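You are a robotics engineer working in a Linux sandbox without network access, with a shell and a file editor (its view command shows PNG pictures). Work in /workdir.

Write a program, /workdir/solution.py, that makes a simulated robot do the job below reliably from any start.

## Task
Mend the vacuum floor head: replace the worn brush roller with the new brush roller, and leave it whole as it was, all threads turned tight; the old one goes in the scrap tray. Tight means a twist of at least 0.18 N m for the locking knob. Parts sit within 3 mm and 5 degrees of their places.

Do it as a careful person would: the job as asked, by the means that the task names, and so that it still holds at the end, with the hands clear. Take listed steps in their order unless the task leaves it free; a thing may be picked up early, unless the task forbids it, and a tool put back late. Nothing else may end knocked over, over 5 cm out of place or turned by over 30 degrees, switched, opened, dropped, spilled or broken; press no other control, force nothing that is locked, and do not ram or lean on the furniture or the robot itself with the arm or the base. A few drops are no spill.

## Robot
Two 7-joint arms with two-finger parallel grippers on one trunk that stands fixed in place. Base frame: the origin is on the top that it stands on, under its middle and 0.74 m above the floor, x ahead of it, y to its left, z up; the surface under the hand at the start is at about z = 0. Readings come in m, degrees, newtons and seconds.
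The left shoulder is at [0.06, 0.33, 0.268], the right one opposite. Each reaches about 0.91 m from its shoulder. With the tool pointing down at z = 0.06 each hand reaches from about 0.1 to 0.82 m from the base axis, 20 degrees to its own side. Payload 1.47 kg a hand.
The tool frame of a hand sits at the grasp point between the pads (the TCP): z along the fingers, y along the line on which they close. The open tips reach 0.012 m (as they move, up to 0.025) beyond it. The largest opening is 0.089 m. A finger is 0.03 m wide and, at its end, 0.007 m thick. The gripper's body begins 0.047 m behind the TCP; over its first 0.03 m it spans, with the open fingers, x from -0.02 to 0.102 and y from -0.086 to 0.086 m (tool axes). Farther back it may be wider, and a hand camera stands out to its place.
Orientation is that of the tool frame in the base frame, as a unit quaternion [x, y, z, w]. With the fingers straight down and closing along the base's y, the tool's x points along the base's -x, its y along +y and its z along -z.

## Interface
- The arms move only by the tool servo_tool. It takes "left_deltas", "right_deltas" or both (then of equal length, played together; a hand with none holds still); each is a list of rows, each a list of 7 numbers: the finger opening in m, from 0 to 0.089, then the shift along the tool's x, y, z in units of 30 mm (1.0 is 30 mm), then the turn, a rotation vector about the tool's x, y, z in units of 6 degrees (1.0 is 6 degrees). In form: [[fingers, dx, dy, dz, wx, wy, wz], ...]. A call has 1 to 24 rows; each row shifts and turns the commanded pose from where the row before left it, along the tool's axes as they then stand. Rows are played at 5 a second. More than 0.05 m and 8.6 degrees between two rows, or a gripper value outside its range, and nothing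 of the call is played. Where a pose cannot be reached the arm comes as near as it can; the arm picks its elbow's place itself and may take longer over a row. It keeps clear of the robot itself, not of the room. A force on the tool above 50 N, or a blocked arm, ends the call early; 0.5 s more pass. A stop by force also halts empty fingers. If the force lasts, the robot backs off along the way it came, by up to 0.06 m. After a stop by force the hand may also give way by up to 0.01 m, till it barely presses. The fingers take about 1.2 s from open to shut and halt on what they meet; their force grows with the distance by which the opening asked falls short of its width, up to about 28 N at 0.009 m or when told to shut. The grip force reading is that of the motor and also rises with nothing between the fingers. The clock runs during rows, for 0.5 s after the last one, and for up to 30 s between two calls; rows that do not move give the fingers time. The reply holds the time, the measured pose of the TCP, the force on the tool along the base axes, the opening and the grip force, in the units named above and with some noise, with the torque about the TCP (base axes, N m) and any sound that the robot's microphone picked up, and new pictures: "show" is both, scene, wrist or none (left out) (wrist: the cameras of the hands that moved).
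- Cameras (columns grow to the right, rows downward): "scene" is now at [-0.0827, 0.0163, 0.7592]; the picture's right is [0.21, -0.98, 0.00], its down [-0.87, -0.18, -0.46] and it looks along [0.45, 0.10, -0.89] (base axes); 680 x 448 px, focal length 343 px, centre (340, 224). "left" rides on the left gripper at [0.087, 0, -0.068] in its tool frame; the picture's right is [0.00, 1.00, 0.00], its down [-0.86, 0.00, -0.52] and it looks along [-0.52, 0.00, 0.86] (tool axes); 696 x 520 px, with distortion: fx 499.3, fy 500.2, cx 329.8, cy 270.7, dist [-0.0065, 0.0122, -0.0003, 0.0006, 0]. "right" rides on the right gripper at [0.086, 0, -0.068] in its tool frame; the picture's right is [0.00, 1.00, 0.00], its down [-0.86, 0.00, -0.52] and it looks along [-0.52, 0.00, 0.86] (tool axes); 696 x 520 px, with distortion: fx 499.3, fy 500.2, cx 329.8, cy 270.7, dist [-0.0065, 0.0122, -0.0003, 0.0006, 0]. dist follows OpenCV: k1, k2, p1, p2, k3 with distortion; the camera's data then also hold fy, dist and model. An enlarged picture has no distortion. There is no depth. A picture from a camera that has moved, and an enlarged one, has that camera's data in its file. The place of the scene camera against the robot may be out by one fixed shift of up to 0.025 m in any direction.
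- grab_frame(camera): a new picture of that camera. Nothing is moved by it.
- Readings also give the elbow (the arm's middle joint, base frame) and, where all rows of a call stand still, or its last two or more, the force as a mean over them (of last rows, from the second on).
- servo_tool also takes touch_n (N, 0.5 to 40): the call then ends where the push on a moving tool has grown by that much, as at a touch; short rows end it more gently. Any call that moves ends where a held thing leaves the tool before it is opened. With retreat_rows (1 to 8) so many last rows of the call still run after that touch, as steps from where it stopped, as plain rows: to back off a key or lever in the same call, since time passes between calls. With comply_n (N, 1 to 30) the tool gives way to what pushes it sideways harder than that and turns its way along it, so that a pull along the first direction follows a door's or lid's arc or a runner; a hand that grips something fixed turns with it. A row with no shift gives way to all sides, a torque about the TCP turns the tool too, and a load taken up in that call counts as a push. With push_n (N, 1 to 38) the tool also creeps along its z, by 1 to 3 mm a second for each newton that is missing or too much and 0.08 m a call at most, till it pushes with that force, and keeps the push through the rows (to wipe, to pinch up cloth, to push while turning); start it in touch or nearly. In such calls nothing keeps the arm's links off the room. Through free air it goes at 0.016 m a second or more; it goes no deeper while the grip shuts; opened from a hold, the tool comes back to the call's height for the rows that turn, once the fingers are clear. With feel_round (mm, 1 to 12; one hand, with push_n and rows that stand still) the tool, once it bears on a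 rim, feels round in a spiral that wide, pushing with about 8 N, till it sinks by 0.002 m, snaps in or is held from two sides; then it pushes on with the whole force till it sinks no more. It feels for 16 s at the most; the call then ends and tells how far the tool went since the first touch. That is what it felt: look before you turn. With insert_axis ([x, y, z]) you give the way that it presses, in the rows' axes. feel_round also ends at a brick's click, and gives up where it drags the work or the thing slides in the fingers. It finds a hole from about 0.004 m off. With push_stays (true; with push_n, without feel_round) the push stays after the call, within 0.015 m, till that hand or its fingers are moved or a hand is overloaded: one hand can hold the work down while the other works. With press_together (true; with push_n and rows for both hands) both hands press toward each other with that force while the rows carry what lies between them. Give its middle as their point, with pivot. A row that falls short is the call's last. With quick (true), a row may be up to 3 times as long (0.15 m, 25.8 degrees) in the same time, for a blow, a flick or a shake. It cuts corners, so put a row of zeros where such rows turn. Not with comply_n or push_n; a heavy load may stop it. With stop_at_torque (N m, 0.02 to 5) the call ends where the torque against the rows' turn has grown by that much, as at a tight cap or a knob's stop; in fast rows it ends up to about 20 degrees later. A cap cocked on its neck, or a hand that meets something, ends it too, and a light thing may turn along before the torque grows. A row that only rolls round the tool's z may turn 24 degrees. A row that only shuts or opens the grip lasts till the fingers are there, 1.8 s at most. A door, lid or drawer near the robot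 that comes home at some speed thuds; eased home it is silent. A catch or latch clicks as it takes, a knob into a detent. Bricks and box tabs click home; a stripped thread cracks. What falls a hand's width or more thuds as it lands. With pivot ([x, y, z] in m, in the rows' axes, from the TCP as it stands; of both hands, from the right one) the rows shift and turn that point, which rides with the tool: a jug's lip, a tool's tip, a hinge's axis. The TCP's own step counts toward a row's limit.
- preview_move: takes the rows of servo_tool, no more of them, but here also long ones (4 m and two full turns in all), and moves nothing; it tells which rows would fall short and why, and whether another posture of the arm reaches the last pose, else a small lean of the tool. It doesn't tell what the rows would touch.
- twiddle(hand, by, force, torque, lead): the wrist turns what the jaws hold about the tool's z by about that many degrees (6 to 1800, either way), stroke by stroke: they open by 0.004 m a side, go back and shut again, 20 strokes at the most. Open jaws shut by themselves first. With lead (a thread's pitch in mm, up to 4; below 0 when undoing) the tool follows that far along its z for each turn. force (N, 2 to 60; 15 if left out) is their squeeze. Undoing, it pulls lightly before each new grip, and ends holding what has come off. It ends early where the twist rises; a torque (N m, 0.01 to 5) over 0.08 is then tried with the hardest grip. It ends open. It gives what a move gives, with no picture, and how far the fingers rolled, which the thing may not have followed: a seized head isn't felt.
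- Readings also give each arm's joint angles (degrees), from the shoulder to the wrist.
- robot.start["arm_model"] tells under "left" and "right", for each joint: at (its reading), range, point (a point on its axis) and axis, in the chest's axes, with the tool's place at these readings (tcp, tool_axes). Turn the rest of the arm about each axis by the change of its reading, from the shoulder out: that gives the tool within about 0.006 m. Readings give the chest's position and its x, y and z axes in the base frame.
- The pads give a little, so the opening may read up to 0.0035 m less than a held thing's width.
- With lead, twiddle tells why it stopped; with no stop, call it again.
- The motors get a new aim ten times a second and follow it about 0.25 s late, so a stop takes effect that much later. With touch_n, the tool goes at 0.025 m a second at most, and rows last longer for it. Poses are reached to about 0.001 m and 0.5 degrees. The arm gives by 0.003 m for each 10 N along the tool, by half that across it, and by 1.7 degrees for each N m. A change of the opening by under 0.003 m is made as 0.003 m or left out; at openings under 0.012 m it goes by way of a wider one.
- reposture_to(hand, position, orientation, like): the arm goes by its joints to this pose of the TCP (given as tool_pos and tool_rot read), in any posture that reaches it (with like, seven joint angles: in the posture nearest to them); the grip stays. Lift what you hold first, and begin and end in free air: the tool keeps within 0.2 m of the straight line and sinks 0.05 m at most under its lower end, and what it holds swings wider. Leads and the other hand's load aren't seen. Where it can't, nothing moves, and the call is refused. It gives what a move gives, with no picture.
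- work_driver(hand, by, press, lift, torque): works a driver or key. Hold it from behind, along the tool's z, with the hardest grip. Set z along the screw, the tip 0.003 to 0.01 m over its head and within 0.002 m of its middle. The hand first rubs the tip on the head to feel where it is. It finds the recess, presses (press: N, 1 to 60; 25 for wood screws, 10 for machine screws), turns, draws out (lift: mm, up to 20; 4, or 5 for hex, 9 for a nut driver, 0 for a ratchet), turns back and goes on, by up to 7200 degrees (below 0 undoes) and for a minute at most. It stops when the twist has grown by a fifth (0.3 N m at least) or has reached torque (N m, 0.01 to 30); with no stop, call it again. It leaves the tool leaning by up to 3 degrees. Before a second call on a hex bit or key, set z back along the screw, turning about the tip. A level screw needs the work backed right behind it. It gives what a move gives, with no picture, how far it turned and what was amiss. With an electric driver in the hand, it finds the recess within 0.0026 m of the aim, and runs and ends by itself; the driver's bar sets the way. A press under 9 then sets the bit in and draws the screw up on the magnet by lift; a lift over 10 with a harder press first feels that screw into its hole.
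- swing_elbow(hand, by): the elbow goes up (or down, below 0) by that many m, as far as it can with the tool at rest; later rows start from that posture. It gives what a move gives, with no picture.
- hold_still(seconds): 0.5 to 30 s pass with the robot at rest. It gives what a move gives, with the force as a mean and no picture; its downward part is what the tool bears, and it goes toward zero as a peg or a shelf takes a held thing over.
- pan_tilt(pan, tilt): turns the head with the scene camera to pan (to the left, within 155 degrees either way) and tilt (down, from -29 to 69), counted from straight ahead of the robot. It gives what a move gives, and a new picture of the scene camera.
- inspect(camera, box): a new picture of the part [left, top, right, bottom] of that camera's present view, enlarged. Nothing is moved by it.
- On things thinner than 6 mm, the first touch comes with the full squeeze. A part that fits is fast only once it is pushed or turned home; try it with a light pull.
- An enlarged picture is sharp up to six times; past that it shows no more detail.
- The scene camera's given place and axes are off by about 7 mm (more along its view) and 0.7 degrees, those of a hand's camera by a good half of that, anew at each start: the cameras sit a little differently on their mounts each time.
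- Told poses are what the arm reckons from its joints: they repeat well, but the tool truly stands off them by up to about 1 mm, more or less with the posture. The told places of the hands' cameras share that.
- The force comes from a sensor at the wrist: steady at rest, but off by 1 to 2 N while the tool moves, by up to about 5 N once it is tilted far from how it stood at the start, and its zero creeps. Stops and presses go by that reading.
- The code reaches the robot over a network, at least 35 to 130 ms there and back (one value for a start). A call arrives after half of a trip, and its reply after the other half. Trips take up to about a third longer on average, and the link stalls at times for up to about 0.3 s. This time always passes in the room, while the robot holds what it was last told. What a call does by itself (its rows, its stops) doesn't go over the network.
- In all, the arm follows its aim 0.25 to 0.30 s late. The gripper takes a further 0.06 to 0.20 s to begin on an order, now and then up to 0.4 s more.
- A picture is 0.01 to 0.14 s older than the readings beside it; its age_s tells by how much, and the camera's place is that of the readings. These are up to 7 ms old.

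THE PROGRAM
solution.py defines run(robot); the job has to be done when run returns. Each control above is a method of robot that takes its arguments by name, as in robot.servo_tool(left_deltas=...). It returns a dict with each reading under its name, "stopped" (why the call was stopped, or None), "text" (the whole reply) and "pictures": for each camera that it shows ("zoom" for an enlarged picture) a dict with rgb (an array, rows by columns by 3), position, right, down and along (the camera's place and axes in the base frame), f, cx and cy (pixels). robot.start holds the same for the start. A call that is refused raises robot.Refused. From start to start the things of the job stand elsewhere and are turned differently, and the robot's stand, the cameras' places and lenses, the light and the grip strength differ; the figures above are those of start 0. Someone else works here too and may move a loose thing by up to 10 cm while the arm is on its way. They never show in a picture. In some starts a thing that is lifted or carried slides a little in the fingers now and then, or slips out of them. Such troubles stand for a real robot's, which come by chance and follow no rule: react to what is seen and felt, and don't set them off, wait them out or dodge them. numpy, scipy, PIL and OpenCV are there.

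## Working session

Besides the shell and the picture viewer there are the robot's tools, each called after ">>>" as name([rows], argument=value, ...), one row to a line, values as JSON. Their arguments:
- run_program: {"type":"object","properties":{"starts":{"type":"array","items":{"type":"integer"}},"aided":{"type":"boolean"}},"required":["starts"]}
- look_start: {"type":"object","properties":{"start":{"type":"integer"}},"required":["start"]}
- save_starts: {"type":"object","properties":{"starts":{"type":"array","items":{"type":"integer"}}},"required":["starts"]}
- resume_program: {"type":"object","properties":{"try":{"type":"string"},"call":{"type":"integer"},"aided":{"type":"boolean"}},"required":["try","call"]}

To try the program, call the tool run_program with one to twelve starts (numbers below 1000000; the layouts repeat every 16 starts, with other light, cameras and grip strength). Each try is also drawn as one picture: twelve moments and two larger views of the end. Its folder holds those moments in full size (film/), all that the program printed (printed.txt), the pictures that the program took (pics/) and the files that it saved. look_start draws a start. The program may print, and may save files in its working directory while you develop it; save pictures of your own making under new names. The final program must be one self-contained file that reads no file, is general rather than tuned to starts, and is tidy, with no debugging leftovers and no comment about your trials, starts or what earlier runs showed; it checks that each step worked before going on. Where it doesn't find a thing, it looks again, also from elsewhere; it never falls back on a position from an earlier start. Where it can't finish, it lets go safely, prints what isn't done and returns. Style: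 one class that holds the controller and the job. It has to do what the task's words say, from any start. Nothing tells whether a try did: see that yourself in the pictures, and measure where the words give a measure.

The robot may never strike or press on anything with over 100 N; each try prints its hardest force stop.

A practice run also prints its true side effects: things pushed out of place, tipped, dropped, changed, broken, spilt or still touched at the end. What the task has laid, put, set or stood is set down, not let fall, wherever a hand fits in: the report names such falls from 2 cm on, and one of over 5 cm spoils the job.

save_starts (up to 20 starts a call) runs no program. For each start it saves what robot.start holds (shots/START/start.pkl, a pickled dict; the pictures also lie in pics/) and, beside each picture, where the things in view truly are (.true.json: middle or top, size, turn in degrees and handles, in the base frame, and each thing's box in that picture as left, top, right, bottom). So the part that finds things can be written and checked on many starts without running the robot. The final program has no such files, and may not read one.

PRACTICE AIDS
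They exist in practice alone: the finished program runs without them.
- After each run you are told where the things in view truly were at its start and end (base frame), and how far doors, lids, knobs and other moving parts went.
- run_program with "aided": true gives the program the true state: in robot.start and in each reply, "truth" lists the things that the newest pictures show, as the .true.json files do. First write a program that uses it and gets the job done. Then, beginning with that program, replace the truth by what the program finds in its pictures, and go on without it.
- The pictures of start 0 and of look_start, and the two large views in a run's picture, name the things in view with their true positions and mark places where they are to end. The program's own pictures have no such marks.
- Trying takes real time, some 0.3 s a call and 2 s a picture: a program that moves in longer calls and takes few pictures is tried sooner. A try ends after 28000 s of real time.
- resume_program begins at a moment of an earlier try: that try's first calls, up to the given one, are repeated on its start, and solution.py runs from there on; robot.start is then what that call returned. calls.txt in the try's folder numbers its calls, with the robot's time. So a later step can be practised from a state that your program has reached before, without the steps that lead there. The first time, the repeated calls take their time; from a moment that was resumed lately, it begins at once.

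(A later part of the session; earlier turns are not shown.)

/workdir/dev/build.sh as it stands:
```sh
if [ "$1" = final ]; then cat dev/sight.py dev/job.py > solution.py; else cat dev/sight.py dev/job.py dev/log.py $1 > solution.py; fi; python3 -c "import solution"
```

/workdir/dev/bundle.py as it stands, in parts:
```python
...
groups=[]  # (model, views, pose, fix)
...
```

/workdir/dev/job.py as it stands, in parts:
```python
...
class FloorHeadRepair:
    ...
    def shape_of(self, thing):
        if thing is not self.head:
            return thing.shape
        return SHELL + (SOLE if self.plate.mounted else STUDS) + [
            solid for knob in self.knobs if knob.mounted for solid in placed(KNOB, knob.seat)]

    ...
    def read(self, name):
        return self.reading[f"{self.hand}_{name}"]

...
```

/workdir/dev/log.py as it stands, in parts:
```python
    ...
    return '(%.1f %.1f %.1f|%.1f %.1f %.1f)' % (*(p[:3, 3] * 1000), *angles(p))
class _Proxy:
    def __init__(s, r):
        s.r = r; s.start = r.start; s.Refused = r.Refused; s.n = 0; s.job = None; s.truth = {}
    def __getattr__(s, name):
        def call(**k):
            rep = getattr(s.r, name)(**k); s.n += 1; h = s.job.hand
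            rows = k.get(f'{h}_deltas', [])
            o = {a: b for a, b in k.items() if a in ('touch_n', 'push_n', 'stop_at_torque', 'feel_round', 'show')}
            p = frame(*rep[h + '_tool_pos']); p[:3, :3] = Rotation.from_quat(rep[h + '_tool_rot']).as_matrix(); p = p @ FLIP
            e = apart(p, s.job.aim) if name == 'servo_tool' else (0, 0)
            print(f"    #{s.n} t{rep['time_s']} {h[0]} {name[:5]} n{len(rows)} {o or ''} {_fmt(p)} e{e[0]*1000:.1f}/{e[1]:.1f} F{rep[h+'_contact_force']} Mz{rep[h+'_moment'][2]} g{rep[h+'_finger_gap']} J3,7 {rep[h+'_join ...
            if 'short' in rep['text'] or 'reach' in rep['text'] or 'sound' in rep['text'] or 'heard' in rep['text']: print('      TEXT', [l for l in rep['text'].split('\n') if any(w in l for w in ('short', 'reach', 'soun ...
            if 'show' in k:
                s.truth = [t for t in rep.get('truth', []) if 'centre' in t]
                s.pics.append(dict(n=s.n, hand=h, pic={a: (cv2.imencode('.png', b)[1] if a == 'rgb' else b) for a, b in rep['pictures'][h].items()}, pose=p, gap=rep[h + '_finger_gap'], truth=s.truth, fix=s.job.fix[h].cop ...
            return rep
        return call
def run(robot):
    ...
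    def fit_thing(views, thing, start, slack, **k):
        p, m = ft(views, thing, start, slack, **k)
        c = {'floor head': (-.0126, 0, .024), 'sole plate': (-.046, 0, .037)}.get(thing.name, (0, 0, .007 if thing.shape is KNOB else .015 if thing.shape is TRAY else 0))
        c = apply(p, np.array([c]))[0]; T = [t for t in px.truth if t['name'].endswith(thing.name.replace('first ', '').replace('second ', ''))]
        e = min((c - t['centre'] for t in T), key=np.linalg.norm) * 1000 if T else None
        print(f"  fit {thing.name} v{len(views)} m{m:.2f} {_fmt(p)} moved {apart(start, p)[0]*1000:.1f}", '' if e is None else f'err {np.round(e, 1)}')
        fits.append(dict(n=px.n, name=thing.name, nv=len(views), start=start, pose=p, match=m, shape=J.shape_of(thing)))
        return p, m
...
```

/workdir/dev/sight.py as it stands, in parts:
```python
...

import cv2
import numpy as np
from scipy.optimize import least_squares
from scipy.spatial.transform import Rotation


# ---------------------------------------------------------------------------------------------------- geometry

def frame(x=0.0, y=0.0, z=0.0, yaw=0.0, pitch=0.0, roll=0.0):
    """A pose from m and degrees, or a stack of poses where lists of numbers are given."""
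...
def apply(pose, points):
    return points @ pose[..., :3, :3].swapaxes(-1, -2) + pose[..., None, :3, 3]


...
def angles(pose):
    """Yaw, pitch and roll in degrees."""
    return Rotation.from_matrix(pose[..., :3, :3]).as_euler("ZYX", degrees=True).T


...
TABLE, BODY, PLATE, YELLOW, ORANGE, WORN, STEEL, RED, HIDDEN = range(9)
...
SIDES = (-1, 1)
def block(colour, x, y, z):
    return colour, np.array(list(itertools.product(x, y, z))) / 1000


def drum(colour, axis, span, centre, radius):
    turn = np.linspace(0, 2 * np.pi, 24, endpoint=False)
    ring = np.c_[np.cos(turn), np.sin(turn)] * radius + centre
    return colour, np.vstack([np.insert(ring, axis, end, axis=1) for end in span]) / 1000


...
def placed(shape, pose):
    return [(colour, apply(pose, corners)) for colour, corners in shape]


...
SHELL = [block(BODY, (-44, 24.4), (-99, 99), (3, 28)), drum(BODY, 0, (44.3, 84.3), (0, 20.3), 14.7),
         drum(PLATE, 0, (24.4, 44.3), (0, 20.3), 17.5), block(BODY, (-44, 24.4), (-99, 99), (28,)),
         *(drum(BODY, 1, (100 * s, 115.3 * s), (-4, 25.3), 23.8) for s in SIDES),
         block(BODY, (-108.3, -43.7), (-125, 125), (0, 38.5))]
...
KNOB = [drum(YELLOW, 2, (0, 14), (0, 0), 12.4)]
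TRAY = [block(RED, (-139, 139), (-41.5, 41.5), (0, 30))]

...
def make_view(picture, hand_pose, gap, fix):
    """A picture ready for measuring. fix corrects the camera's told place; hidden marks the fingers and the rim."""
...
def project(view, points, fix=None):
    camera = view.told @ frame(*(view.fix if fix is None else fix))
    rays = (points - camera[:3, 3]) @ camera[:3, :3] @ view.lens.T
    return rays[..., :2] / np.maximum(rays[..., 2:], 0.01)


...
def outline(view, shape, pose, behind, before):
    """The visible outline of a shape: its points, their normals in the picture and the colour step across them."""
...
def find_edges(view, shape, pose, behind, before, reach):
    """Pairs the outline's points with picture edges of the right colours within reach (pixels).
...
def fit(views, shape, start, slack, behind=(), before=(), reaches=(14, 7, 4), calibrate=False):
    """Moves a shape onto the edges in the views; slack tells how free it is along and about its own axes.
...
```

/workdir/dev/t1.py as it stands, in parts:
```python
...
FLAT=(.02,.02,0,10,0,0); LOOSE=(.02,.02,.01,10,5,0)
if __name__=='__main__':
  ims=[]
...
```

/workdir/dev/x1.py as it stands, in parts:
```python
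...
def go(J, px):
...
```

View /tmp/a.png

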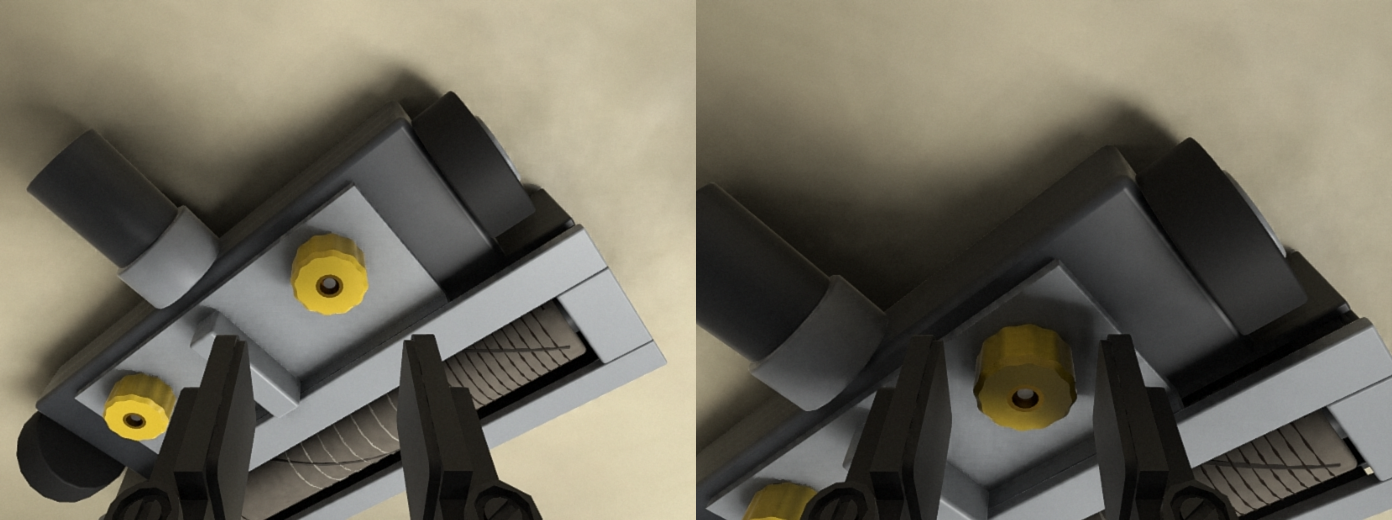

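```bash
cd /workdir
cat > dev/ov.py <<'EOF'
"""python3 dev/ov.py run out n[:name] ...  overlays of the last fit that used picture n"""
import sys,pickle; sys.path.insert(0,'/workdir')
exec(open('/workdir/dev/sight.py').read())
def load(run):
    pics,fits=pickle.load(open(f'/workdir/runs/{run}/log.pkl','rb'))
    for q in pics: q['pic']['rgb']=cv2.imdecode(q['pic']['rgb'],1)
    return pics,fits
def view_of(q,fix=None): return make_view(q['pic'],q['pose'],q['gap'],q['fix'].copy() if fix is None else fix)
def draw(v,shape,pose,behind=(),before=(),reach=4):
    im=np.uint8(v.rgb[...,::-1]).copy(); im=np.uint8(255*(im/255)**0.7)
    pts,nor,pix,found=find_edges(v,shape,pose,behind,before,reach)
    if len(pts):
        pr=project(v,apply(pose,pts)); e=((pr-pix)*nor).sum(1)
        for p,f,x in zip(pr,found,e):
            cv2.circle(im,tuple(np.int32(p*16)),22,(0,255,0) if f and abs(x)<1.2 else (0,255,255) if f and abs(x)<2.5 else (0,0,255),-1,cv2.LINE_AA,4)
    return im
def tile(ims,cols=2,scale=1):
    while len(ims)%cols: ims.append(ims[0]*0)
    m=np.vstack([np.hstack(ims[i:i+cols]) for i in range(0,len(ims),cols)])
    return cv2.resize(m,None,fx=scale,fy=scale,interpolation=cv2.INTER_AREA)
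if __name__=='__main__':
    pics,fits=load(sys.argv[1]); ims=[]
    for a in sys.argv[3:]:
        n,_,name=a.partition(':'); n=int(n); i=[k for k,q in enumerate(pics) if q['n']==n][0]; q=pics[i]
        F=[f for f in fits if f['n']>=n and name in f['name']]; F=[f for f in F if f['n']==F[0]['n']]
        f=max(F,key=lambda f:f['match']) if F else None
        v=view_of(q,f.get('fix') if f else None)
        im=draw(v,f['shape'],f['pose'],f.get('behind',()),f.get('before',())) if f else np.uint8(v.rgb[...,::-1]).copy()
        cv2.putText(im,f"{n} {f['name']} {f['match']:.2f}" if f else str(n),(5,20),0,0.6,(255,0,0),2); ims.append(im)
    cv2.imwrite(sys.argv[2],tile(ims,2 if len(ims)<5 else 3,1 if len(ims)<5 else 0.75))
EOF
python3 - <<'EOF'
import re
s=open('/workdir/dev/log.py').read()
s=s.replace("shape=J.shape_of(thing)))","shape=J.shape_of(thing), fix=views[0].fix.copy(), behind=_last[0], before=_last[1]))")
s=s.replace("class _Proxy:","_last = [(), ()]; _fit = fit\ndef fit(views, shape, start, slack, behind=(), before=(), **k):\n    _last[:] = behind, before\n    return _fit(views, shape, start, slack, behind, before, **k)\nclass _Proxy:")
open('/workdir/dev/log.py','w').write(s)
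EOF
python3 dev/ov.py 016_start0 /tmp/a.png 28 30 33 19
```

```text
(no output)
```

View /tmp/a.png

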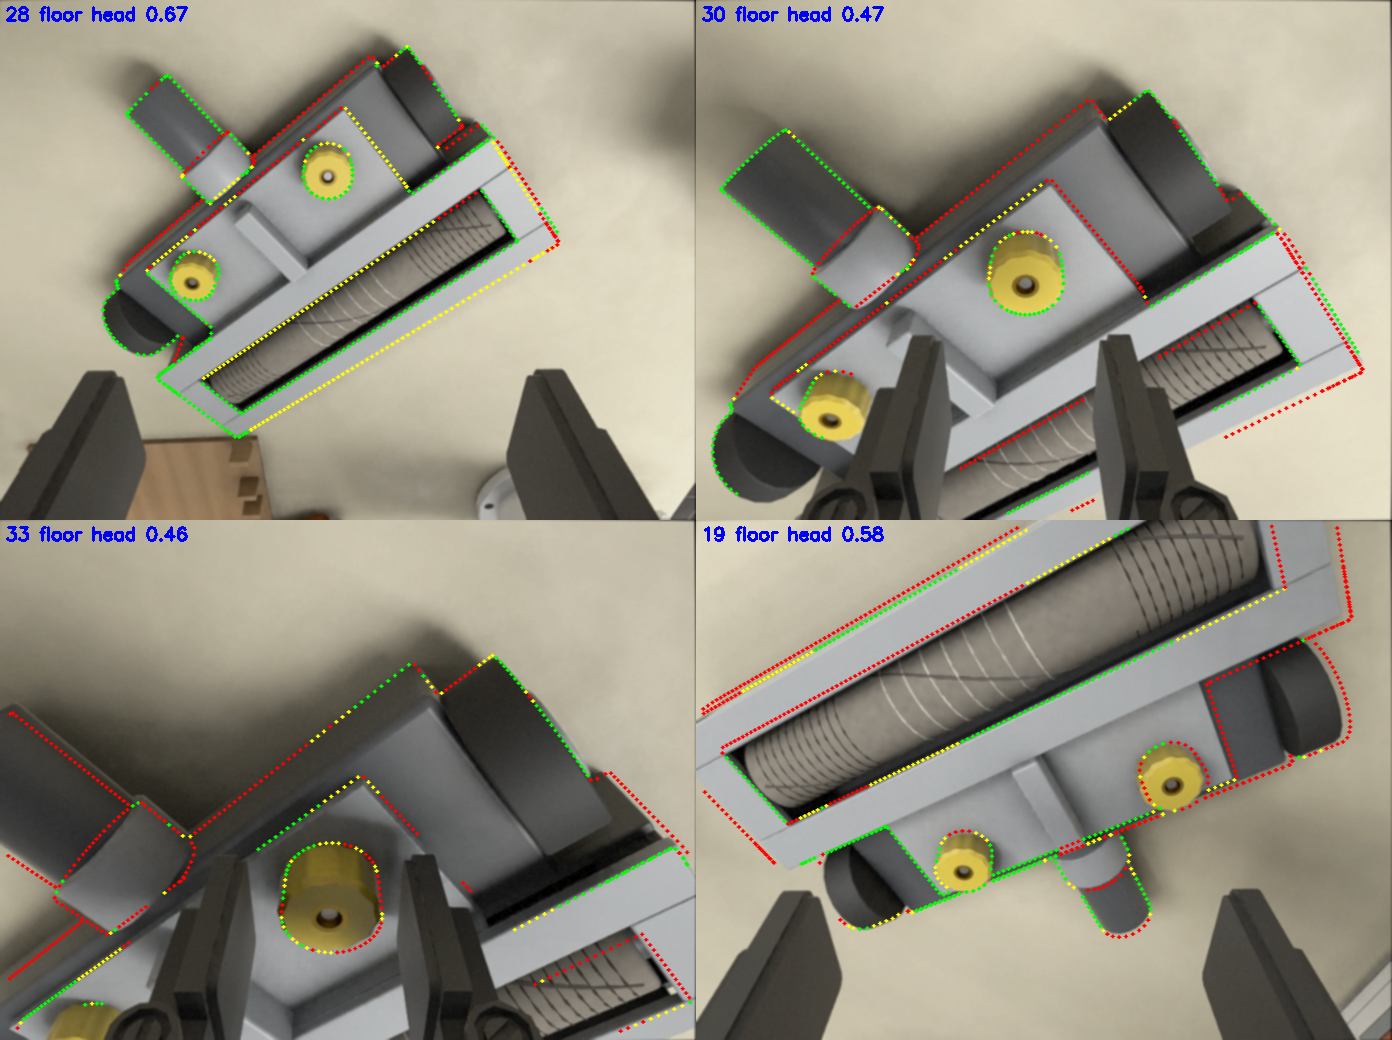

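```bash
cd /workdir && cat > dev/t3.py <<'EOF'
exec(open('/workdir/dev/ov.py').read().split("if __name__")[0])
pics,fits=load('016_start0')
shape=fits[0]['shape']; pose=frame(0.3146,0.0498,0,-47)
for ns in ((16,19,22,25),(16,19,22,25,28,30,33),(28,30,33)):
    fix=np.zeros(6); V=[view_of(q,fix) for q in pics if q['n'] in ns]
    p=pose
    for it in range(3):
        p,m=fit(V,shape,p,(0.02,0.02,0,10,0,0),reaches=(24,14,7,4,4) if it==0 else (4,4,4),calibrate=True)
        print(ns,round(m,2),np.round(p[:3,3]*1000,1),angles(p).round(2),np.round(fix*[1000,1000,1000,1,1,1],2))
    if len(ns)==7: cv2.imwrite('/tmp/a.png',tile([draw(v,shape,p) for v in V[:6]],3,0.8))
EOF
python3 dev/t3.py
```

```text
(16, 19, 22, 25) 0.58 [315.7  49.8   0. ] [-47.69   0.     0.  ] [ 2.9  -1.58 -3.85  0.61 -0.53 -0.36]
(16, 19, 22, 25) 0.58 [315.7  49.8   0. ] [-47.67   0.     0.  ] [ 2.88 -1.59 -3.85  0.59 -0.52 -0.36]
(16, 19, 22, 25) 0.59 [315.7  49.8   0. ] [-47.67   0.     0.  ] [ 2.88 -1.59 -3.85  0.59 -0.52 -0.36]
(16, 19, 22, 25, 28, 30, 33) 0.54 [316.   49.9   0. ] [-47.29   0.     0.  ] [ 1.56 -1.   -4.05  0.32 -0.19 -0.25]
(16, 19, 22, 25, 28, 30, 33) 0.54 [316.   49.9   0. ] [-47.28   0.     0.  ] [ 1.56 -1.   -4.05  0.32 -0.19 -0.25]
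(16, 19, 22, 25, 28, 30, 33) 0.54 [316.   49.9   0. ] [-47.28   0.     0.  ] [ 1.56 -0.99 -4.05  0.32 -0.19 -0.25]
(28, 30, 33) 0.48 [316.6  57.2   0. ] [-46.77   0.     0.  ] [-2.05  4.31 -1.32  0.04  0.39 -0.42]
(28, 30, 33) 0.48 [316.8  58.3   0. ] [-46.8   0.    0. ] [-2.36  5.23 -0.79  0.06  0.38 -0.42]
(28, 30, 33) 0.48 [316.7  58.1   0. ] [-46.79   0.     0.  ] [-2.22  5.08 -0.87  0.05  0.38 -0.42]
```

View /tmp/a.png

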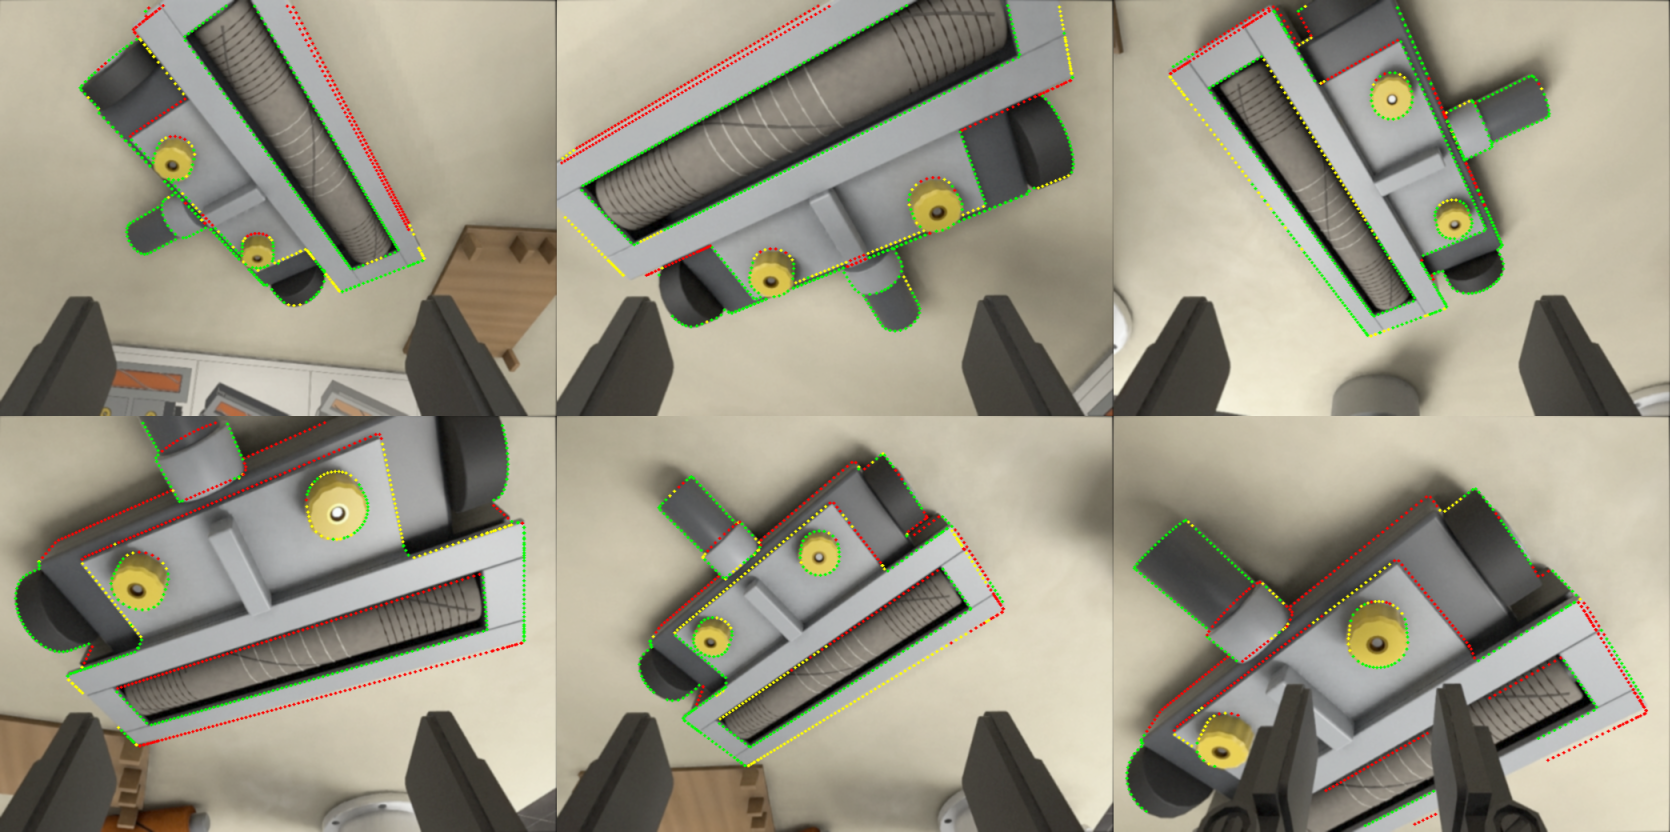

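```bash
cd /workdir && cat dev/bundle.py dev/model.py dev/dims.py | cut -c1-220
```

```text
import sys; sys.path.insert(0,'dev')
from dims import *
import vis
from scipy.sparse import lil_matrix
D=dict(tx0=-108,tx1=-42,ty=120,tz=42,ex0=-105,ex1=-45,ey=125,ez=42,ez0=1,tz0=1,dx=24,dy=100,dz=28,dz0=3,wx=-3,wr=24,wz=24,wy0=101,wy1=118,nx=85,nr=14,nz=20,cx=45,cr=17,
 fx0=-110,fx1=-37,fy=125,fz0=43,fz1=46,ix0=-96,ix1=-55.5,iy=106,bx=18,by=75,bz0=28.,bz1=32,kr=12.7,kz0=32,kz1=46,ky=50,lip=30,lx=-110,ly=100,sr=3,sz=42,hr=3.5,rl=105,rr=18,rx=-75,rz=26)
def body(d):
    d=SimpleNamespace(**d)
    return [block(BODY,(d.tx1,d.dx),(-d.dy,d.dy),(d.dz0,d.dz)),drum(BODY,0,(d.cx,d.nx),(0,d.nz),d.nr),drum(PLATE,0,(d.dx,d.cx),(0,d.nz),d.cr),block(BODY,(d.tx1,d.dx),(-d.dy,d.dy),(d.dz,)),
      drum(BODY,1,(d.wy0,d.wy1),(d.wx,d.wz),d.wr),drum(BODY,1,(-d.wy0,-d.wy1),(d.wx,d.wz),d.wr),
      block(BODY,(d.tx0,d.tx1),(-d.ty,d.ty),(d.tz0,d.tz)),block(BODY,(d.ex0,d.ex1),(-d.ey,d.ey),(d.ez0,d.ez))]
def plate(d):
    d=SimpleNamespace(**d); z=(d.fz0,d.fz1)
    return [block(PLATE,(d.fx1,d.bx),(-d.by,d.by),(d.bz0,d.bz1)),block(PLATE,(d.fx1-2,d.fx1),(-d.by,d.by),(d.bz0,d.fz1)),block(PLATE,(d.fx0,d.ix0),(-d.fy,d.fy),z),block(PLATE,(d.ix1,d.fx1),(-d.fy,d.fy),z),
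       block(PLATE,(d.fx0,d.fx1),(d.iy,d.fy),z),block(PLATE,(d.fx0,d.fx1),(-d.iy,-d.fy),z)]
def studs(d):
    d=SimpleNamespace(**d); return [drum(STEEL,2,(d.dz,d.sz),(0,s*d.ky),d.sr) for s in (-1,1)]
def holes(d):
    d=SimpleNamespace(**d); return [drum(HOLE,2,(d.bz1,),(0,s*d.ky),d.hr) for s in (-1,1)]
MODELS=dict(full=lambda d:body(d)+plate(d)+knobs(d),empty=lambda d:body(d)+studs(d),nok=lambda d:body(d)+plate(d))
def locate(C_solids,P):
    """for edge points P find (ia, ib, share) over concatenated corners"""
    out=[];C=np.vstack([c for _,c in C_solids]); A=[];B=[];o=0
    for _,c in C_solids:
        i,j=np.triu_indices(len(c),1); A+=list(i+o);B+=list(j+o);o+=len(c)
    A=np.array(A);B=np.array(B); e=C[B]-C[A]; L=(e*e).sum(1)+1e-18
    for p in P:
        t=np.clip(((p-C[A])*e).sum(1)/L,0,1); dd=np.linalg.norm(C[A]+e*t[:,None]-p,axis=1); k=dd.argmin(); out.append((A[k],B[k],t[k]))
    o=np.array(out); return o[:,0].astype(int),o[:,1].astype(int),o[:,2]
groups=[]  # (model, views, pose, fix)
for f in sorted(glob.glob('runs/01[01]_start*/log.pkl')):
    L=[l for l in pickle.load(open(f,'rb')) if l['tag']=='head']
    if len(L)<3: continue
    fix=np.zeros(6); V=[fromlog(l,fix) for l in L]
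    t=[t for t in L[0]['truth'] if t['name']=='sole plate'][0]; a=np.radians(t['yaw']+90)
    p=np.r_[np.array(t['centre'][:2])+0.046*np.array([np.cos(a),np.sin(a)]),0,t['yaw']+90,0,0]
    groups.append(SimpleNamespace(name=f.split('/')[1],model='full',V=V,pose=p.copy(),true=p,fix=fix))
fix=np.zeros(6)
p=np.array([0.3154,0.0494,0,-47,0,0])
groups.append(SimpleNamespace(name='0',model='full',V=[load(f'runs/003_start0/pics/{n}_right',fix) for n in ('004','005','007','008','009')],pose=p.copy(),true=p,fix=fix))
p=np.array([0.3147,0.0453,0,-48,0,0])
groups.append(SimpleNamespace(name='0e',model='empty',V=[load(f'runs/008_start0/pics/{n}_right',fix) for n in ('181','182','183','184','186')],pose=p.copy(),true=p,fix=fix))
FIXED={'ky','fz1','kz1','bz1','dz','bz0','rl','rr','rx','rz','hr','lip','lx','ly'}
keys=[k for k in D if k not in FIXED]
fixes=[]; [fixes.append(g.fix) for g in groups if not any(g.fix is f for f in fixes)]
FS=np.array([0.004,0.004,0.006,0.5,0.5,0.5])
if __name__=='__main__':
    D00=dict(D)
    for g in groups:
        g.pose,s,n=fit(g.V,MODELS[g.model](D),g.pose,FLAT,reaches=(20,12,6,4),calibrate=g.model=='full')
    for it,reach in enumerate((8,6,6,4,3)):
        nd=len(keys); N=nd+3*len(groups)+6*len(fixes); H=np.zeros((N,N)); b=np.zeros(N); obs=[]
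        for gi,g in enumerate(groups):
            S=MODELS[g.model](D); C=np.vstack([c for _,c in S]); dC=[np.vstack([c for _,c in MODELS[g.model]({**D,k:D[k]+1})])-C for k in keys]
            fi=[i for i,f in enumerate(fixes) if f is g.fix][0]; tot=inl=0
            for v in g.V:
                P,Nn,Se,ok=find_edges(v,S,g.pose,(),(),reach); tot+=len(ok); P,Nn,Se=P[ok],Nn[ok],Se[ok]
                ia,ib,t=locate(S,P)
                res=lambda P,pose,fix:((project(v,apply(frame(pose),P),fix)-Se)*Nn).sum(1)
                r=res(P,g.pose,g.fix); J=np.zeros((len(r),N)); inl+=(abs(r)<1.5).sum()
                for k in range(nd): J[:,k]=(res(P+0.01*(dC[k][ia]*(1-t[:,None])+dC[k][ib]*t[:,None]),g.pose,g.fix)-r)/0.01
                for j,(k,e) in enumerate(((0,1e-5),(1,1e-5),(3,1e-3))): J[:,nd+3*gi+j]=(res(P,g.pose+e*np.eye(6)[k],g.fix)-r)/e
                for k in range(6): e=FS[k]*1e-3; J[:,nd+3*len(groups)+6*fi+k]=(res(P,g.pose,g.fix+e*np.eye(6)[k])-r)/e
                obs.append((J,r))
            g.share=inl/tot
        J=np.vstack([o[0] for o in obs]); r=np.concatenate([o[1] for o in obs])
        pw=np.r_[np.full(nd,1/1.0),np.tile([1,1,1e-3],len(groups)),np.tile(2/FS,len(fixes))]
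        p0=np.r_[[D[k]-D00[k] for k in keys],np.zeros(3*len(groups)),np.concatenate(fixes)]
        x=np.zeros(N); A=np.zeros((1,N)); A[0,nd+3*len(groups)+2::6]=1/len(fixes)/0.00001
        for _ in range(8):
            w=1/(1+((r+J@x)/(reach/4))**2); x=np.linalg.solve(J.T@(J*w[:,None])+np.diag(pw**2)+A.T@A,-J.T@(w*r)-pw**2*p0-A.T@A@p0)
        for k,d in zip(keys,x): D[k]+=d
        for gi,g in enumerate(groups): g.pose[[0,1,3]]+=x[nd+3*gi:nd+3*gi+3]
        for fi,f in enumerate(fixes): f+=x[nd+3*len(groups)+6*fi:][:6]
        print(it,np.mean([g.share for g in groups]).round(3),np.median(abs(r)).round(2))
    print({k:round(float(v),1) for k,v in D.items()})
    for g in groups: print(g.name,np.round((g.pose-g.true)[[0,1,3]]*[1000,1000,1],1),np.round(g.fix*[1000,1000,1000,1,1,1],1),round(g.share,2))
    pickle.dump((D,[(g.pose,g.fix) for g in groups]),open('dev/bundle.pkl','wb'))
    save([overlay(v,MODELS[g.model](D),g.pose) for g,i in ((groups[0],0),(groups[0],1),(groups[3],3),(groups[-2],3),(groups[-1],1),(groups[-1],3)) for v in [g.V[i]]],2)
SIDES = (-1, 1)
SHELL = [block(BODY, (-44, 24.4), (-99, 99), (3, 28)), drum(BODY, 0, (44.3, 84.3), (0, 20.3), 14.7),
         drum(PLATE, 0, (24.4, 44.3), (0, 20.3), 17.5), block(BODY, (-44, 24.4), (-99, 99), (28,)),
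         *(drum(BODY, 1, (100 * s, 115.3 * s), (-4, 25.3), 23.8) for s in SIDES),
         block(BODY, (-108.3, -43.7), (-125, 125), (0, 38.5))]
STUDS = [drum(STEEL, 2, (28, 44.5), (0, 50 * s), 2.4) for s in SIDES]
SOLE = [block(PLATE, (-36, 18.2), (-75, 75), (28, 32)), block(PLATE, (-38, -36), (-75, 75), (28, 46)),
        block(PLATE, (-108.5, -95), (-122.4, 122.4), (43, 46)), block(PLATE, (-54.6, -36), (-122.4, 122.4), (43, 46)),
        *(block(PLATE, (-108.5, -36), (105.6 * s, 122.4 * s), (43, 46)) for s in SIDES)]
HOLES = [drum(HOLE, 2, (32,), (0, 50 * s), 3.4) for s in SIDES]
KNOB = [drum(YELLOW, 2, (0, 14), (0, 0), 12.4)]
KNOBS = [drum(YELLOW, 2, (32, 46), (0, 50 * s), 12.4) for s in SIDES]
import sys; sys.path.insert(0,'dev')
from vis import *
import json,pickle,glob
from PIL import Image
D0=dict(tx0=-108,tx1=-42,ty=122,ey=125,tz=42,dx=24,dy=100,dz=28,wx=-3,wr=24,wy0=101,wy1=118,nx=85,nr=14,nz=20,cx=45,cr=17,
 fx0=-110,fx1=-37,fy=125,fz0=43,fz1=46,ix0=-96,ix1=-55.5,iy=106,bx=18,by=75,bz0=28.,bz1=32,kr=12.7,kz0=32,kz1=46,ky=50,lip=30,sr=3,sz=42,rl=105,rr=18,rx=-75,rz=26)
def body(d):
    d=SimpleNamespace(**d)
    return [drum(BODY,0,(d.cx,d.nx),(0,d.nz),d.nr),drum(PLATE,0,(d.dx,d.cx),(0,d.nz),d.cr),block(BODY,(d.tx1,d.dx),(-d.dy,d.dy),(0,d.dz)),
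      drum(BODY,1,(d.wy0,d.wy1),(d.wx,d.wr),d.wr),drum(BODY,1,(-d.wy0,-d.wy1),(d.wx,d.wr),d.wr),
      block(BODY,(d.tx0,d.tx1),(-d.ty,d.ty),(0,d.tz)),block(BODY,(d.tx0+3,d.tx1-3),(-d.ey,d.ey),(0,d.tz))]
def plate(d):
    d=SimpleNamespace(**d); z=(d.fz0,d.fz1)
    return [block(PLATE,(d.fx1,d.bx),(-d.by,d.by),(d.bz0,d.bz1)),block(PLATE,(d.fx1-2,d.fx1),(-d.by,d.by),(d.bz0,d.fz1)),block(PLATE,(d.fx0,d.ix0),(-d.fy,d.fy),z),block(PLATE,(d.ix1,d.fx1),(-d.fy,d.fy),z),
       block(PLATE,(d.fx0,d.fx1),(d.iy,d.fy),z),block(PLATE,(d.fx0,d.fx1),(-d.iy,-d.fy),z)]
def knobs(d):
    d=SimpleNamespace(**d); return [drum(YELLOW,2,(d.kz0,d.kz1),(0,s*d.ky),d.kr) for s in (-1,1)]
def load(f,fix,gap=0.0887):
    j=json.load(open(f+'.json')); j['rgb']=np.array(Image.open(f+'.png').convert('RGB'))
    told=np.eye(4); told[:3]=np.column_stack([j[k] for k in ('right','down','along','position')])
    M=np.eye(4); M[:3]=np.column_stack([[0,1,0],[-0.856,0,-0.517],[-0.517,0,0.856],[0.087,0,-0.068]])
    return make_view(j,told@np.linalg.inv(M),gap,fix)
def fromlog(l,fix):
    T=np.eye(4); T[:3,:3]=l['pose'][1]; T[:3,3]=l['pose'][0]
    return make_view(l['pic'],T,l['gap'],fix)
def overlay(v,solids,pose,behind=(),before=(),sc=1):
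    im=cv2.resize(v.rgb,None,fx=sc,fy=sc,interpolation=cv2.INTER_CUBIC)
    cs,_=cv2.findContours(cv2.resize(v.hidden,None,fx=sc,fy=sc),cv2.RETR_LIST,cv2.CHAIN_APPROX_SIMPLE); cv2.drawContours(im,cs,-1,(0,160,255),1)
    P,N,S,ok=find_edges(v,solids,pose,behind,before,3)
    px=project(v,apply(frame(pose),P))
    for p,s,o in zip(px,S,ok):
        c=(0,255,0) if o and np.linalg.norm(p-s)<1.5 else (255,0,0) if o else (255,0,255)
        cv2.circle(im,tuple(np.int32(((p+.5)*sc-.5)*16)),16,c,-1,cv2.LINE_AA,4)
    return im
def save(ims,cols,f='pics/a.png',sc=1):
    ims=list(ims)+[ims[0]*0]*(-len(ims)%cols)
    W=np.vstack([np.hstack(ims[i:i+cols]) for i in range(0,len(ims),cols)])
    Image.fromarray(cv2.resize(W,None,fx=sc,fy=sc,interpolation=cv2.INTER_AREA)).save(f)
FLAT=(0.02,0.02,0,10,0,0)
if __name__=='__main__':
    fix=np.zeros(6)
    V=[load(f'runs/003_start0/pics/{n}_right',fix) for n in ('004','005','007','008','009')]
    M=body(D0)+plate(D0)+knobs(D0)
    import time; t=time.time()
    p,s,n=fit(V,M,[0.315,0.05,0,-47,0,0],FLAT,reaches=(20,12,6,3,3),calibrate=True)
    print(p,s,n,fix,time.time()-t)
    V2=[load(f'runs/008_start0/pics/{n}_right',fix) for n in ('181','182','183','184','186')]
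    p2,s,n=fit(V2,body(D0),[0.315,0.046,0,-48,0,0],FLAT); print(p2,s,n)
    save([overlay(V[i],M,p) for i in (0,2,3,4)]+[overlay(V2[i],body(D0),p2) for i in (1,3)],2)
```

```bash
cd /workdir && cat > dev/t3.py <<'EOF'
exec(open('/workdir/dev/ov.py').read().split("if __name__")[0])
pics,fits=load('016_start0')
shape=fits[0]['shape']; pose=frame(0.316,0.0499,0,-47.28)
fix=np.array([1.56,-1,-4.05,.32,-.19,-.25])/[1000,1000,1000,1,1,1]
def wire(v,shape,pose,box,sc=4):
    x,y,w,h=box; im=np.uint8(cv2.undistort(v.raw,v.lens,v.dist))[y:y+h,x:x+w,::-1]
    im=cv2.resize(im,None,fx=sc,fy=sc,interpolation=cv2.INTER_CUBIC); im=np.uint8(255*(im/255)**0.6)
    pts,nor,st=outline(v,shape,pose,(),())
    for p in project(v,apply(pose,pts)): cv2.circle(im,tuple(np.int32(((p-(x,y)+.5)*sc-.5)*16)),24,(0,0,255),-1,cv2.LINE_AA,4)
    return im
ims=[]
for n,box in ((19,(500,0,196,150)),(19,(0,200,196,150)),(25,(500,110,196,150)),(25,(50,270,196,150))):
    q=[q for q in pics if q['n']==n][0]; v=view_of(q,fix); v.raw=q['pic']['rgb']; v.dist=np.array(q['pic']['dist'],float)
    ims.append(wire(v,shape,pose,box))
cv2.imwrite('/tmp/a.png',tile(ims,2,1))
EOF
python3 dev/t3.py
```

```text
(no output)
```

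View /tmp/a.png

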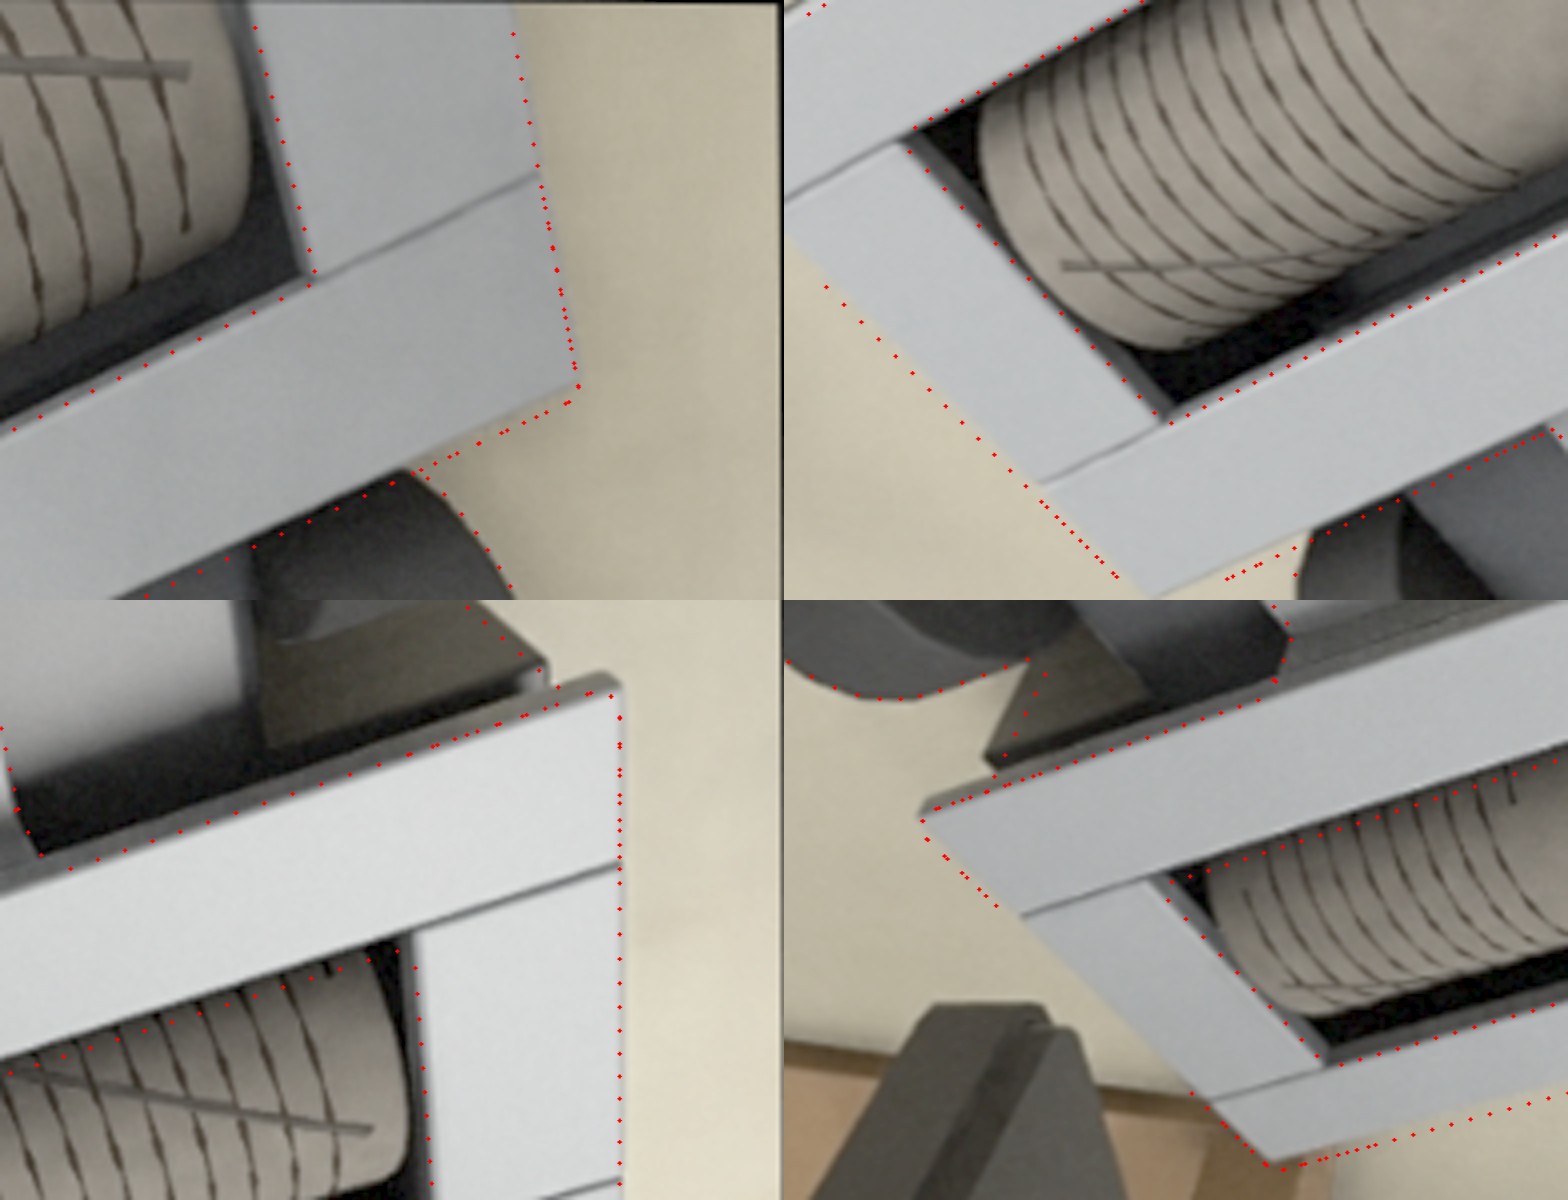

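```bash
cd /workdir && python3 - <<'EOF'
s=open('dev/bundle.py').read()
s=s.replace("fz0=43,fz1=46,ix0","fz0=40,fz1=43,ix0").replace("tz=42,","tz=40,").replace("ez=42,","ez=40,")
s=s.replace("FIXED={'ky','fz1','kz1','bz1','dz','bz0',","FIXED={'ky','kz1','fy',")
s=s.replace("FIXED={","""import cv2
fix=np.zeros(6); V=[]
for q in pickle.load(open('runs/016_start0/log.pkl','rb'))[0]:
    if q['n'] in (16,19,22,25,28,30,33):
        q['pic']['rgb']=cv2.imdecode(q['pic']['rgb'],1); V.append(make_view(q['pic'],q['pose']@np.diag([-1.,1,-1,1]),q['gap'],fix))
p=np.array([0.3154,0.0494,0,-47,0,0]); groups.insert(0,SimpleNamespace(name='016',model='full',V=V,pose=p.copy(),true=p,fix=fix))
FIXED={""",1)
s=s.replace("enumerate((8,6,6,4,3))","enumerate((8,6,6,4,4,3,3))").replace("np.full(nd,1/1.0)","np.full(nd,1/2.0)")
open('dev/bundle.py','w').write(s)
EOF
time python3 dev/bundle.py
```

```text
0 0.684 0.63
1 0.81 0.47
2 0.8 0.51
3 0.811 0.51
4 0.813 0.48
5 0.813 0.48
6 0.815 0.45
{'tx0': -109.1, 'tx1': -39.9, 'ty': 123.5, 'tz': 28.2, 'ex0': -105.2, 'ex1': -43.6, 'ey': 124.2, 'ez': 37.0, 'ez0': 0.7, 'tz0': 1.4, 'dx': 24.3, 'dy': 98.7, 'dz': 26.5, 'dz0': 19.4, 'wx': -3.8, 'wr': 23.7, 'wz': 23.9, 'wy0': 100.0, 'wy1': 115.1, 'nx': 84.3, 'nr': 14.7, 'nz': 18.2, 'cx': 44.4, 'cr': 17.5, 'fx0': -109.4, 'fx1': -35.8, 'fy': 125.0, 'fz0': 41.3, 'fz1': 40.4, 'ix0': -94.6, 'ix1': -54.8, 'iy': 105.5, 'bx': 18.0, 'by': 74.6, 'bz0': 31.5, 'bz1': 31.3, 'kr': 12.0, 'kz0': 31.4, 'kz1': 46.0, 'ky': 50.0, 'lip': 30.0, 'lx': -110.0, 'ly': 100.0, 'sr': 2.2, 'sz': 43.3, 'hr': 3.5, 'rl': 105.0, 'rr': 18.0, 'rx': -75.0, 'rz': 26.0}
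016 [0.6 0.7 0. ] [ 0.8 -1.6 -2.3  0.  -0.  -0.1] 0.66
010_start2 [ 0.  -0.1  0.1] [ 2.7  0.3  4.4 -0.6 -0.5 -0.2] 0.82
010_start4 [-0.6 -0.1 -0.4] [ 2.6 -2.5  2.4  0.1 -0.1 -0.3] 0.82
011_start1 [-0.6  0.3  0.5] [-4.5  0.1 -0.7 -0.2  0.  -0.6] 0.84
011_start10 [-0.9  0.8  0.7] [ 1.  -2.6 -1.1 -0.4  0.3 -0.3] 0.84
011_start11 [-0.5  0.7 -0.3] [ 0.5 -1.9 -3.6 -0.3  0.5  0.1] 0.81
011_start12 [ 0.3 -0.5 -0.3] [ 2.3 -2.7  1.8 -0.1 -0.5 -0.6] 0.86
011_start13 [-0.5  1.2  0.6] [-1.6  0.2  2.4 -0.6  0.4  0.1] 0.82
011_start15 [-0.3 -0.3  0.1] [-3.8 -2.2  2.  -0.1  0.  -0. ] 0.84
011_start3 [-0.6 -1.   0. ] [ 0.2  0.  -2.8 -0.2 -0.2 -0.2] 0.79
011_start5 [-1.2  0.6  1.8] [-0.8  1.7 -0.2 -1.1  0.6  0.4] 0.75
011_start6 [-0.5 -0.1  0.6] [ 0.6 -3.2  2.7 -0.2  0.4 -0.2] 0.88
011_start7 [-0.7 -0.4 -0.1] [ 1.7  0.3  0.8 -0.3  0.1 -0.7] 0.84
011_start8 [-0.3  0.6 -0.2] [-4.   2.3 -4.6  0.   0.2 -0.6] 0.87
011_start9 [ 0.5 -0.7 -0.3] [-3.2 -0.7 -0.2  0.2  0.1 -0.6] 0.84
0 [ 0.4  0.5 -0.1] [ 2.1 -2.5 -2.2  0.1 -0.2 -0.3] 0.78
0e [0.5 0.9 0. ] [ 2.1 -2.5 -2.2  0.1 -0.2 -0.3] 0.8
real	2m2.883s
user	2m7.253s
sys	0m1.084s
```

```bash
cd /workdir && python3 - <<'EOF'
s=open('dev/sight.py').read()
a=s.index('SHELL = ['); b=s.index('TRAY = [')
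s=s[:a]+'''SHELL = [block(BODY, (-44, 24.3), (-99, 99), (5, 28)), drum(BODY, 0, (44.4, 84.3), (0, 18.2), 14.7),
         drum(PLATE, 0, (24.3, 44.4), (0, 18.2), 17.5), block(BODY, (-44, 24.3), (-99, 99), (28,)),
         *(drum(BODY, 1, (100 * s, 115.1 * s), (-3.8, 23.9), 23.7) for s in SIDES),
         block(BODY, (-109, -42), (-124, 124), (1, 37))]
STUDS = [drum(STEEL, 2, (28, 43.3), (0, 50 * s), 2.3) for s in SIDES]
BARS = [((-109.5, -94.6), (-125, 125)), ((-54.8, -35.8), (-125, 125)), *(((-109.5, -35.8), (105.5 * s, 125 * s)) for s in SIDES)]
SOLE = [block(BODY, (-36, 18), (-75, 75), (28, 31.5)), block(PLATE, (-36, 18), (-74.6, 74.6), (31.5,)),
        *(block(colour, x, y, z) for colour, z in ((BODY, (38, 41)), (PLATE, (41,))) for x, y in BARS)]
KNOB = [drum(YELLOW, 2, (0, 14), (0, 0), 12.2)]
'''+s[b:]
open('dev/sight.py','w').write(s)
EOF
cat > dev/t3.py <<'EOF'
exec(open('/workdir/dev/ov.py').read().split("if __name__")[0])
pics,fits=load('016_start0')
shape=SHELL+SOLE+[x for s in SIDES for x in placed(KNOB,frame(y=.05*s,z=.032))]; pose=frame(0.3146,0.0498,0,-47)
for ns in ((16,19,22,25),(16,19,22,25,28,30,33)):
    fix=np.zeros(6); V=[view_of(q,fix) for q in pics if q['n'] in ns]
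    p,m=fit(V,shape,pose,(0.02,0.02,0,10,0,0),reaches=(24,14,7,4,4),calibrate=True)
    print(ns,round(m,2),np.round(p[:3,3]*1000,1),angles(p).round(2),np.round(fix*[1000,1000,1000,1,1,1],2))
    for q in pics:
        if q['n'] in (16,19,22,25,28,30,33):
            p1,m=fit([view_of(q,fix)],shape,p,(0.02,0.02,0,10,0,0)); print('   ',q['n'],round(m,2),np.round(p1[:3,3]*1000,1),angles(p1).round(2))
    if len(ns)==7: cv2.imwrite('/tmp/a.png',tile([draw(v,shape,p) for v in V[1:]],3,0.8))
EOF
python3 dev/t3.py
```

```text
(16, 19, 22, 25) 0.81 [315.7  50.    0. ] [-47.7   0.    0. ] [ 2.78 -2.56 -2.66  0.6  -0.5  -0.32]
    16 0.85 [315.9  49.9   0. ] [-47.74   0.     0.  ]
    19 0.85 [315.7  50.1   0. ] [-47.72   0.     0.  ]
    22 0.86 [315.9  49.9   0. ] [-47.64   0.     0.  ]
    25 0.73 [315.6  50.1   0. ] [-47.71   0.     0.  ]
    28 0.74 [316.3  49.4   0. ] [-47.68   0.     0.  ]
    30 0.68 [316.1  49.1   0. ] [-47.7   0.    0. ]
    33 0.45 [315.7  48.8   0. ] [-47.69   0.     0.  ]
(16, 19, 22, 25, 28, 30, 33) 0.71 [316.   50.1   0. ] [-47.03   0.     0.  ] [ 0.77 -1.78 -2.75  0.06 -0.01 -0.18]
    16 0.84 [316.3  50.3   0. ] [-46.98   0.     0.  ]
    19 0.85 [315.8  50.1   0. ] [-47.07   0.     0.  ]
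    22 0.87 [316.2  50.    0. ] [-46.92   0.     0.  ]
    25 0.74 [316.2  50.8   0. ] [-47.05   0.     0.  ]
    28 0.74 [316.1  49.9   0. ] [-47.03   0.     0.  ]
    30 0.67 [316.2  50.    0. ] [-47.1   0.    0. ]
    33 0.47 [315.8  49.8   0. ] [-47.13   0.     0.  ]
```

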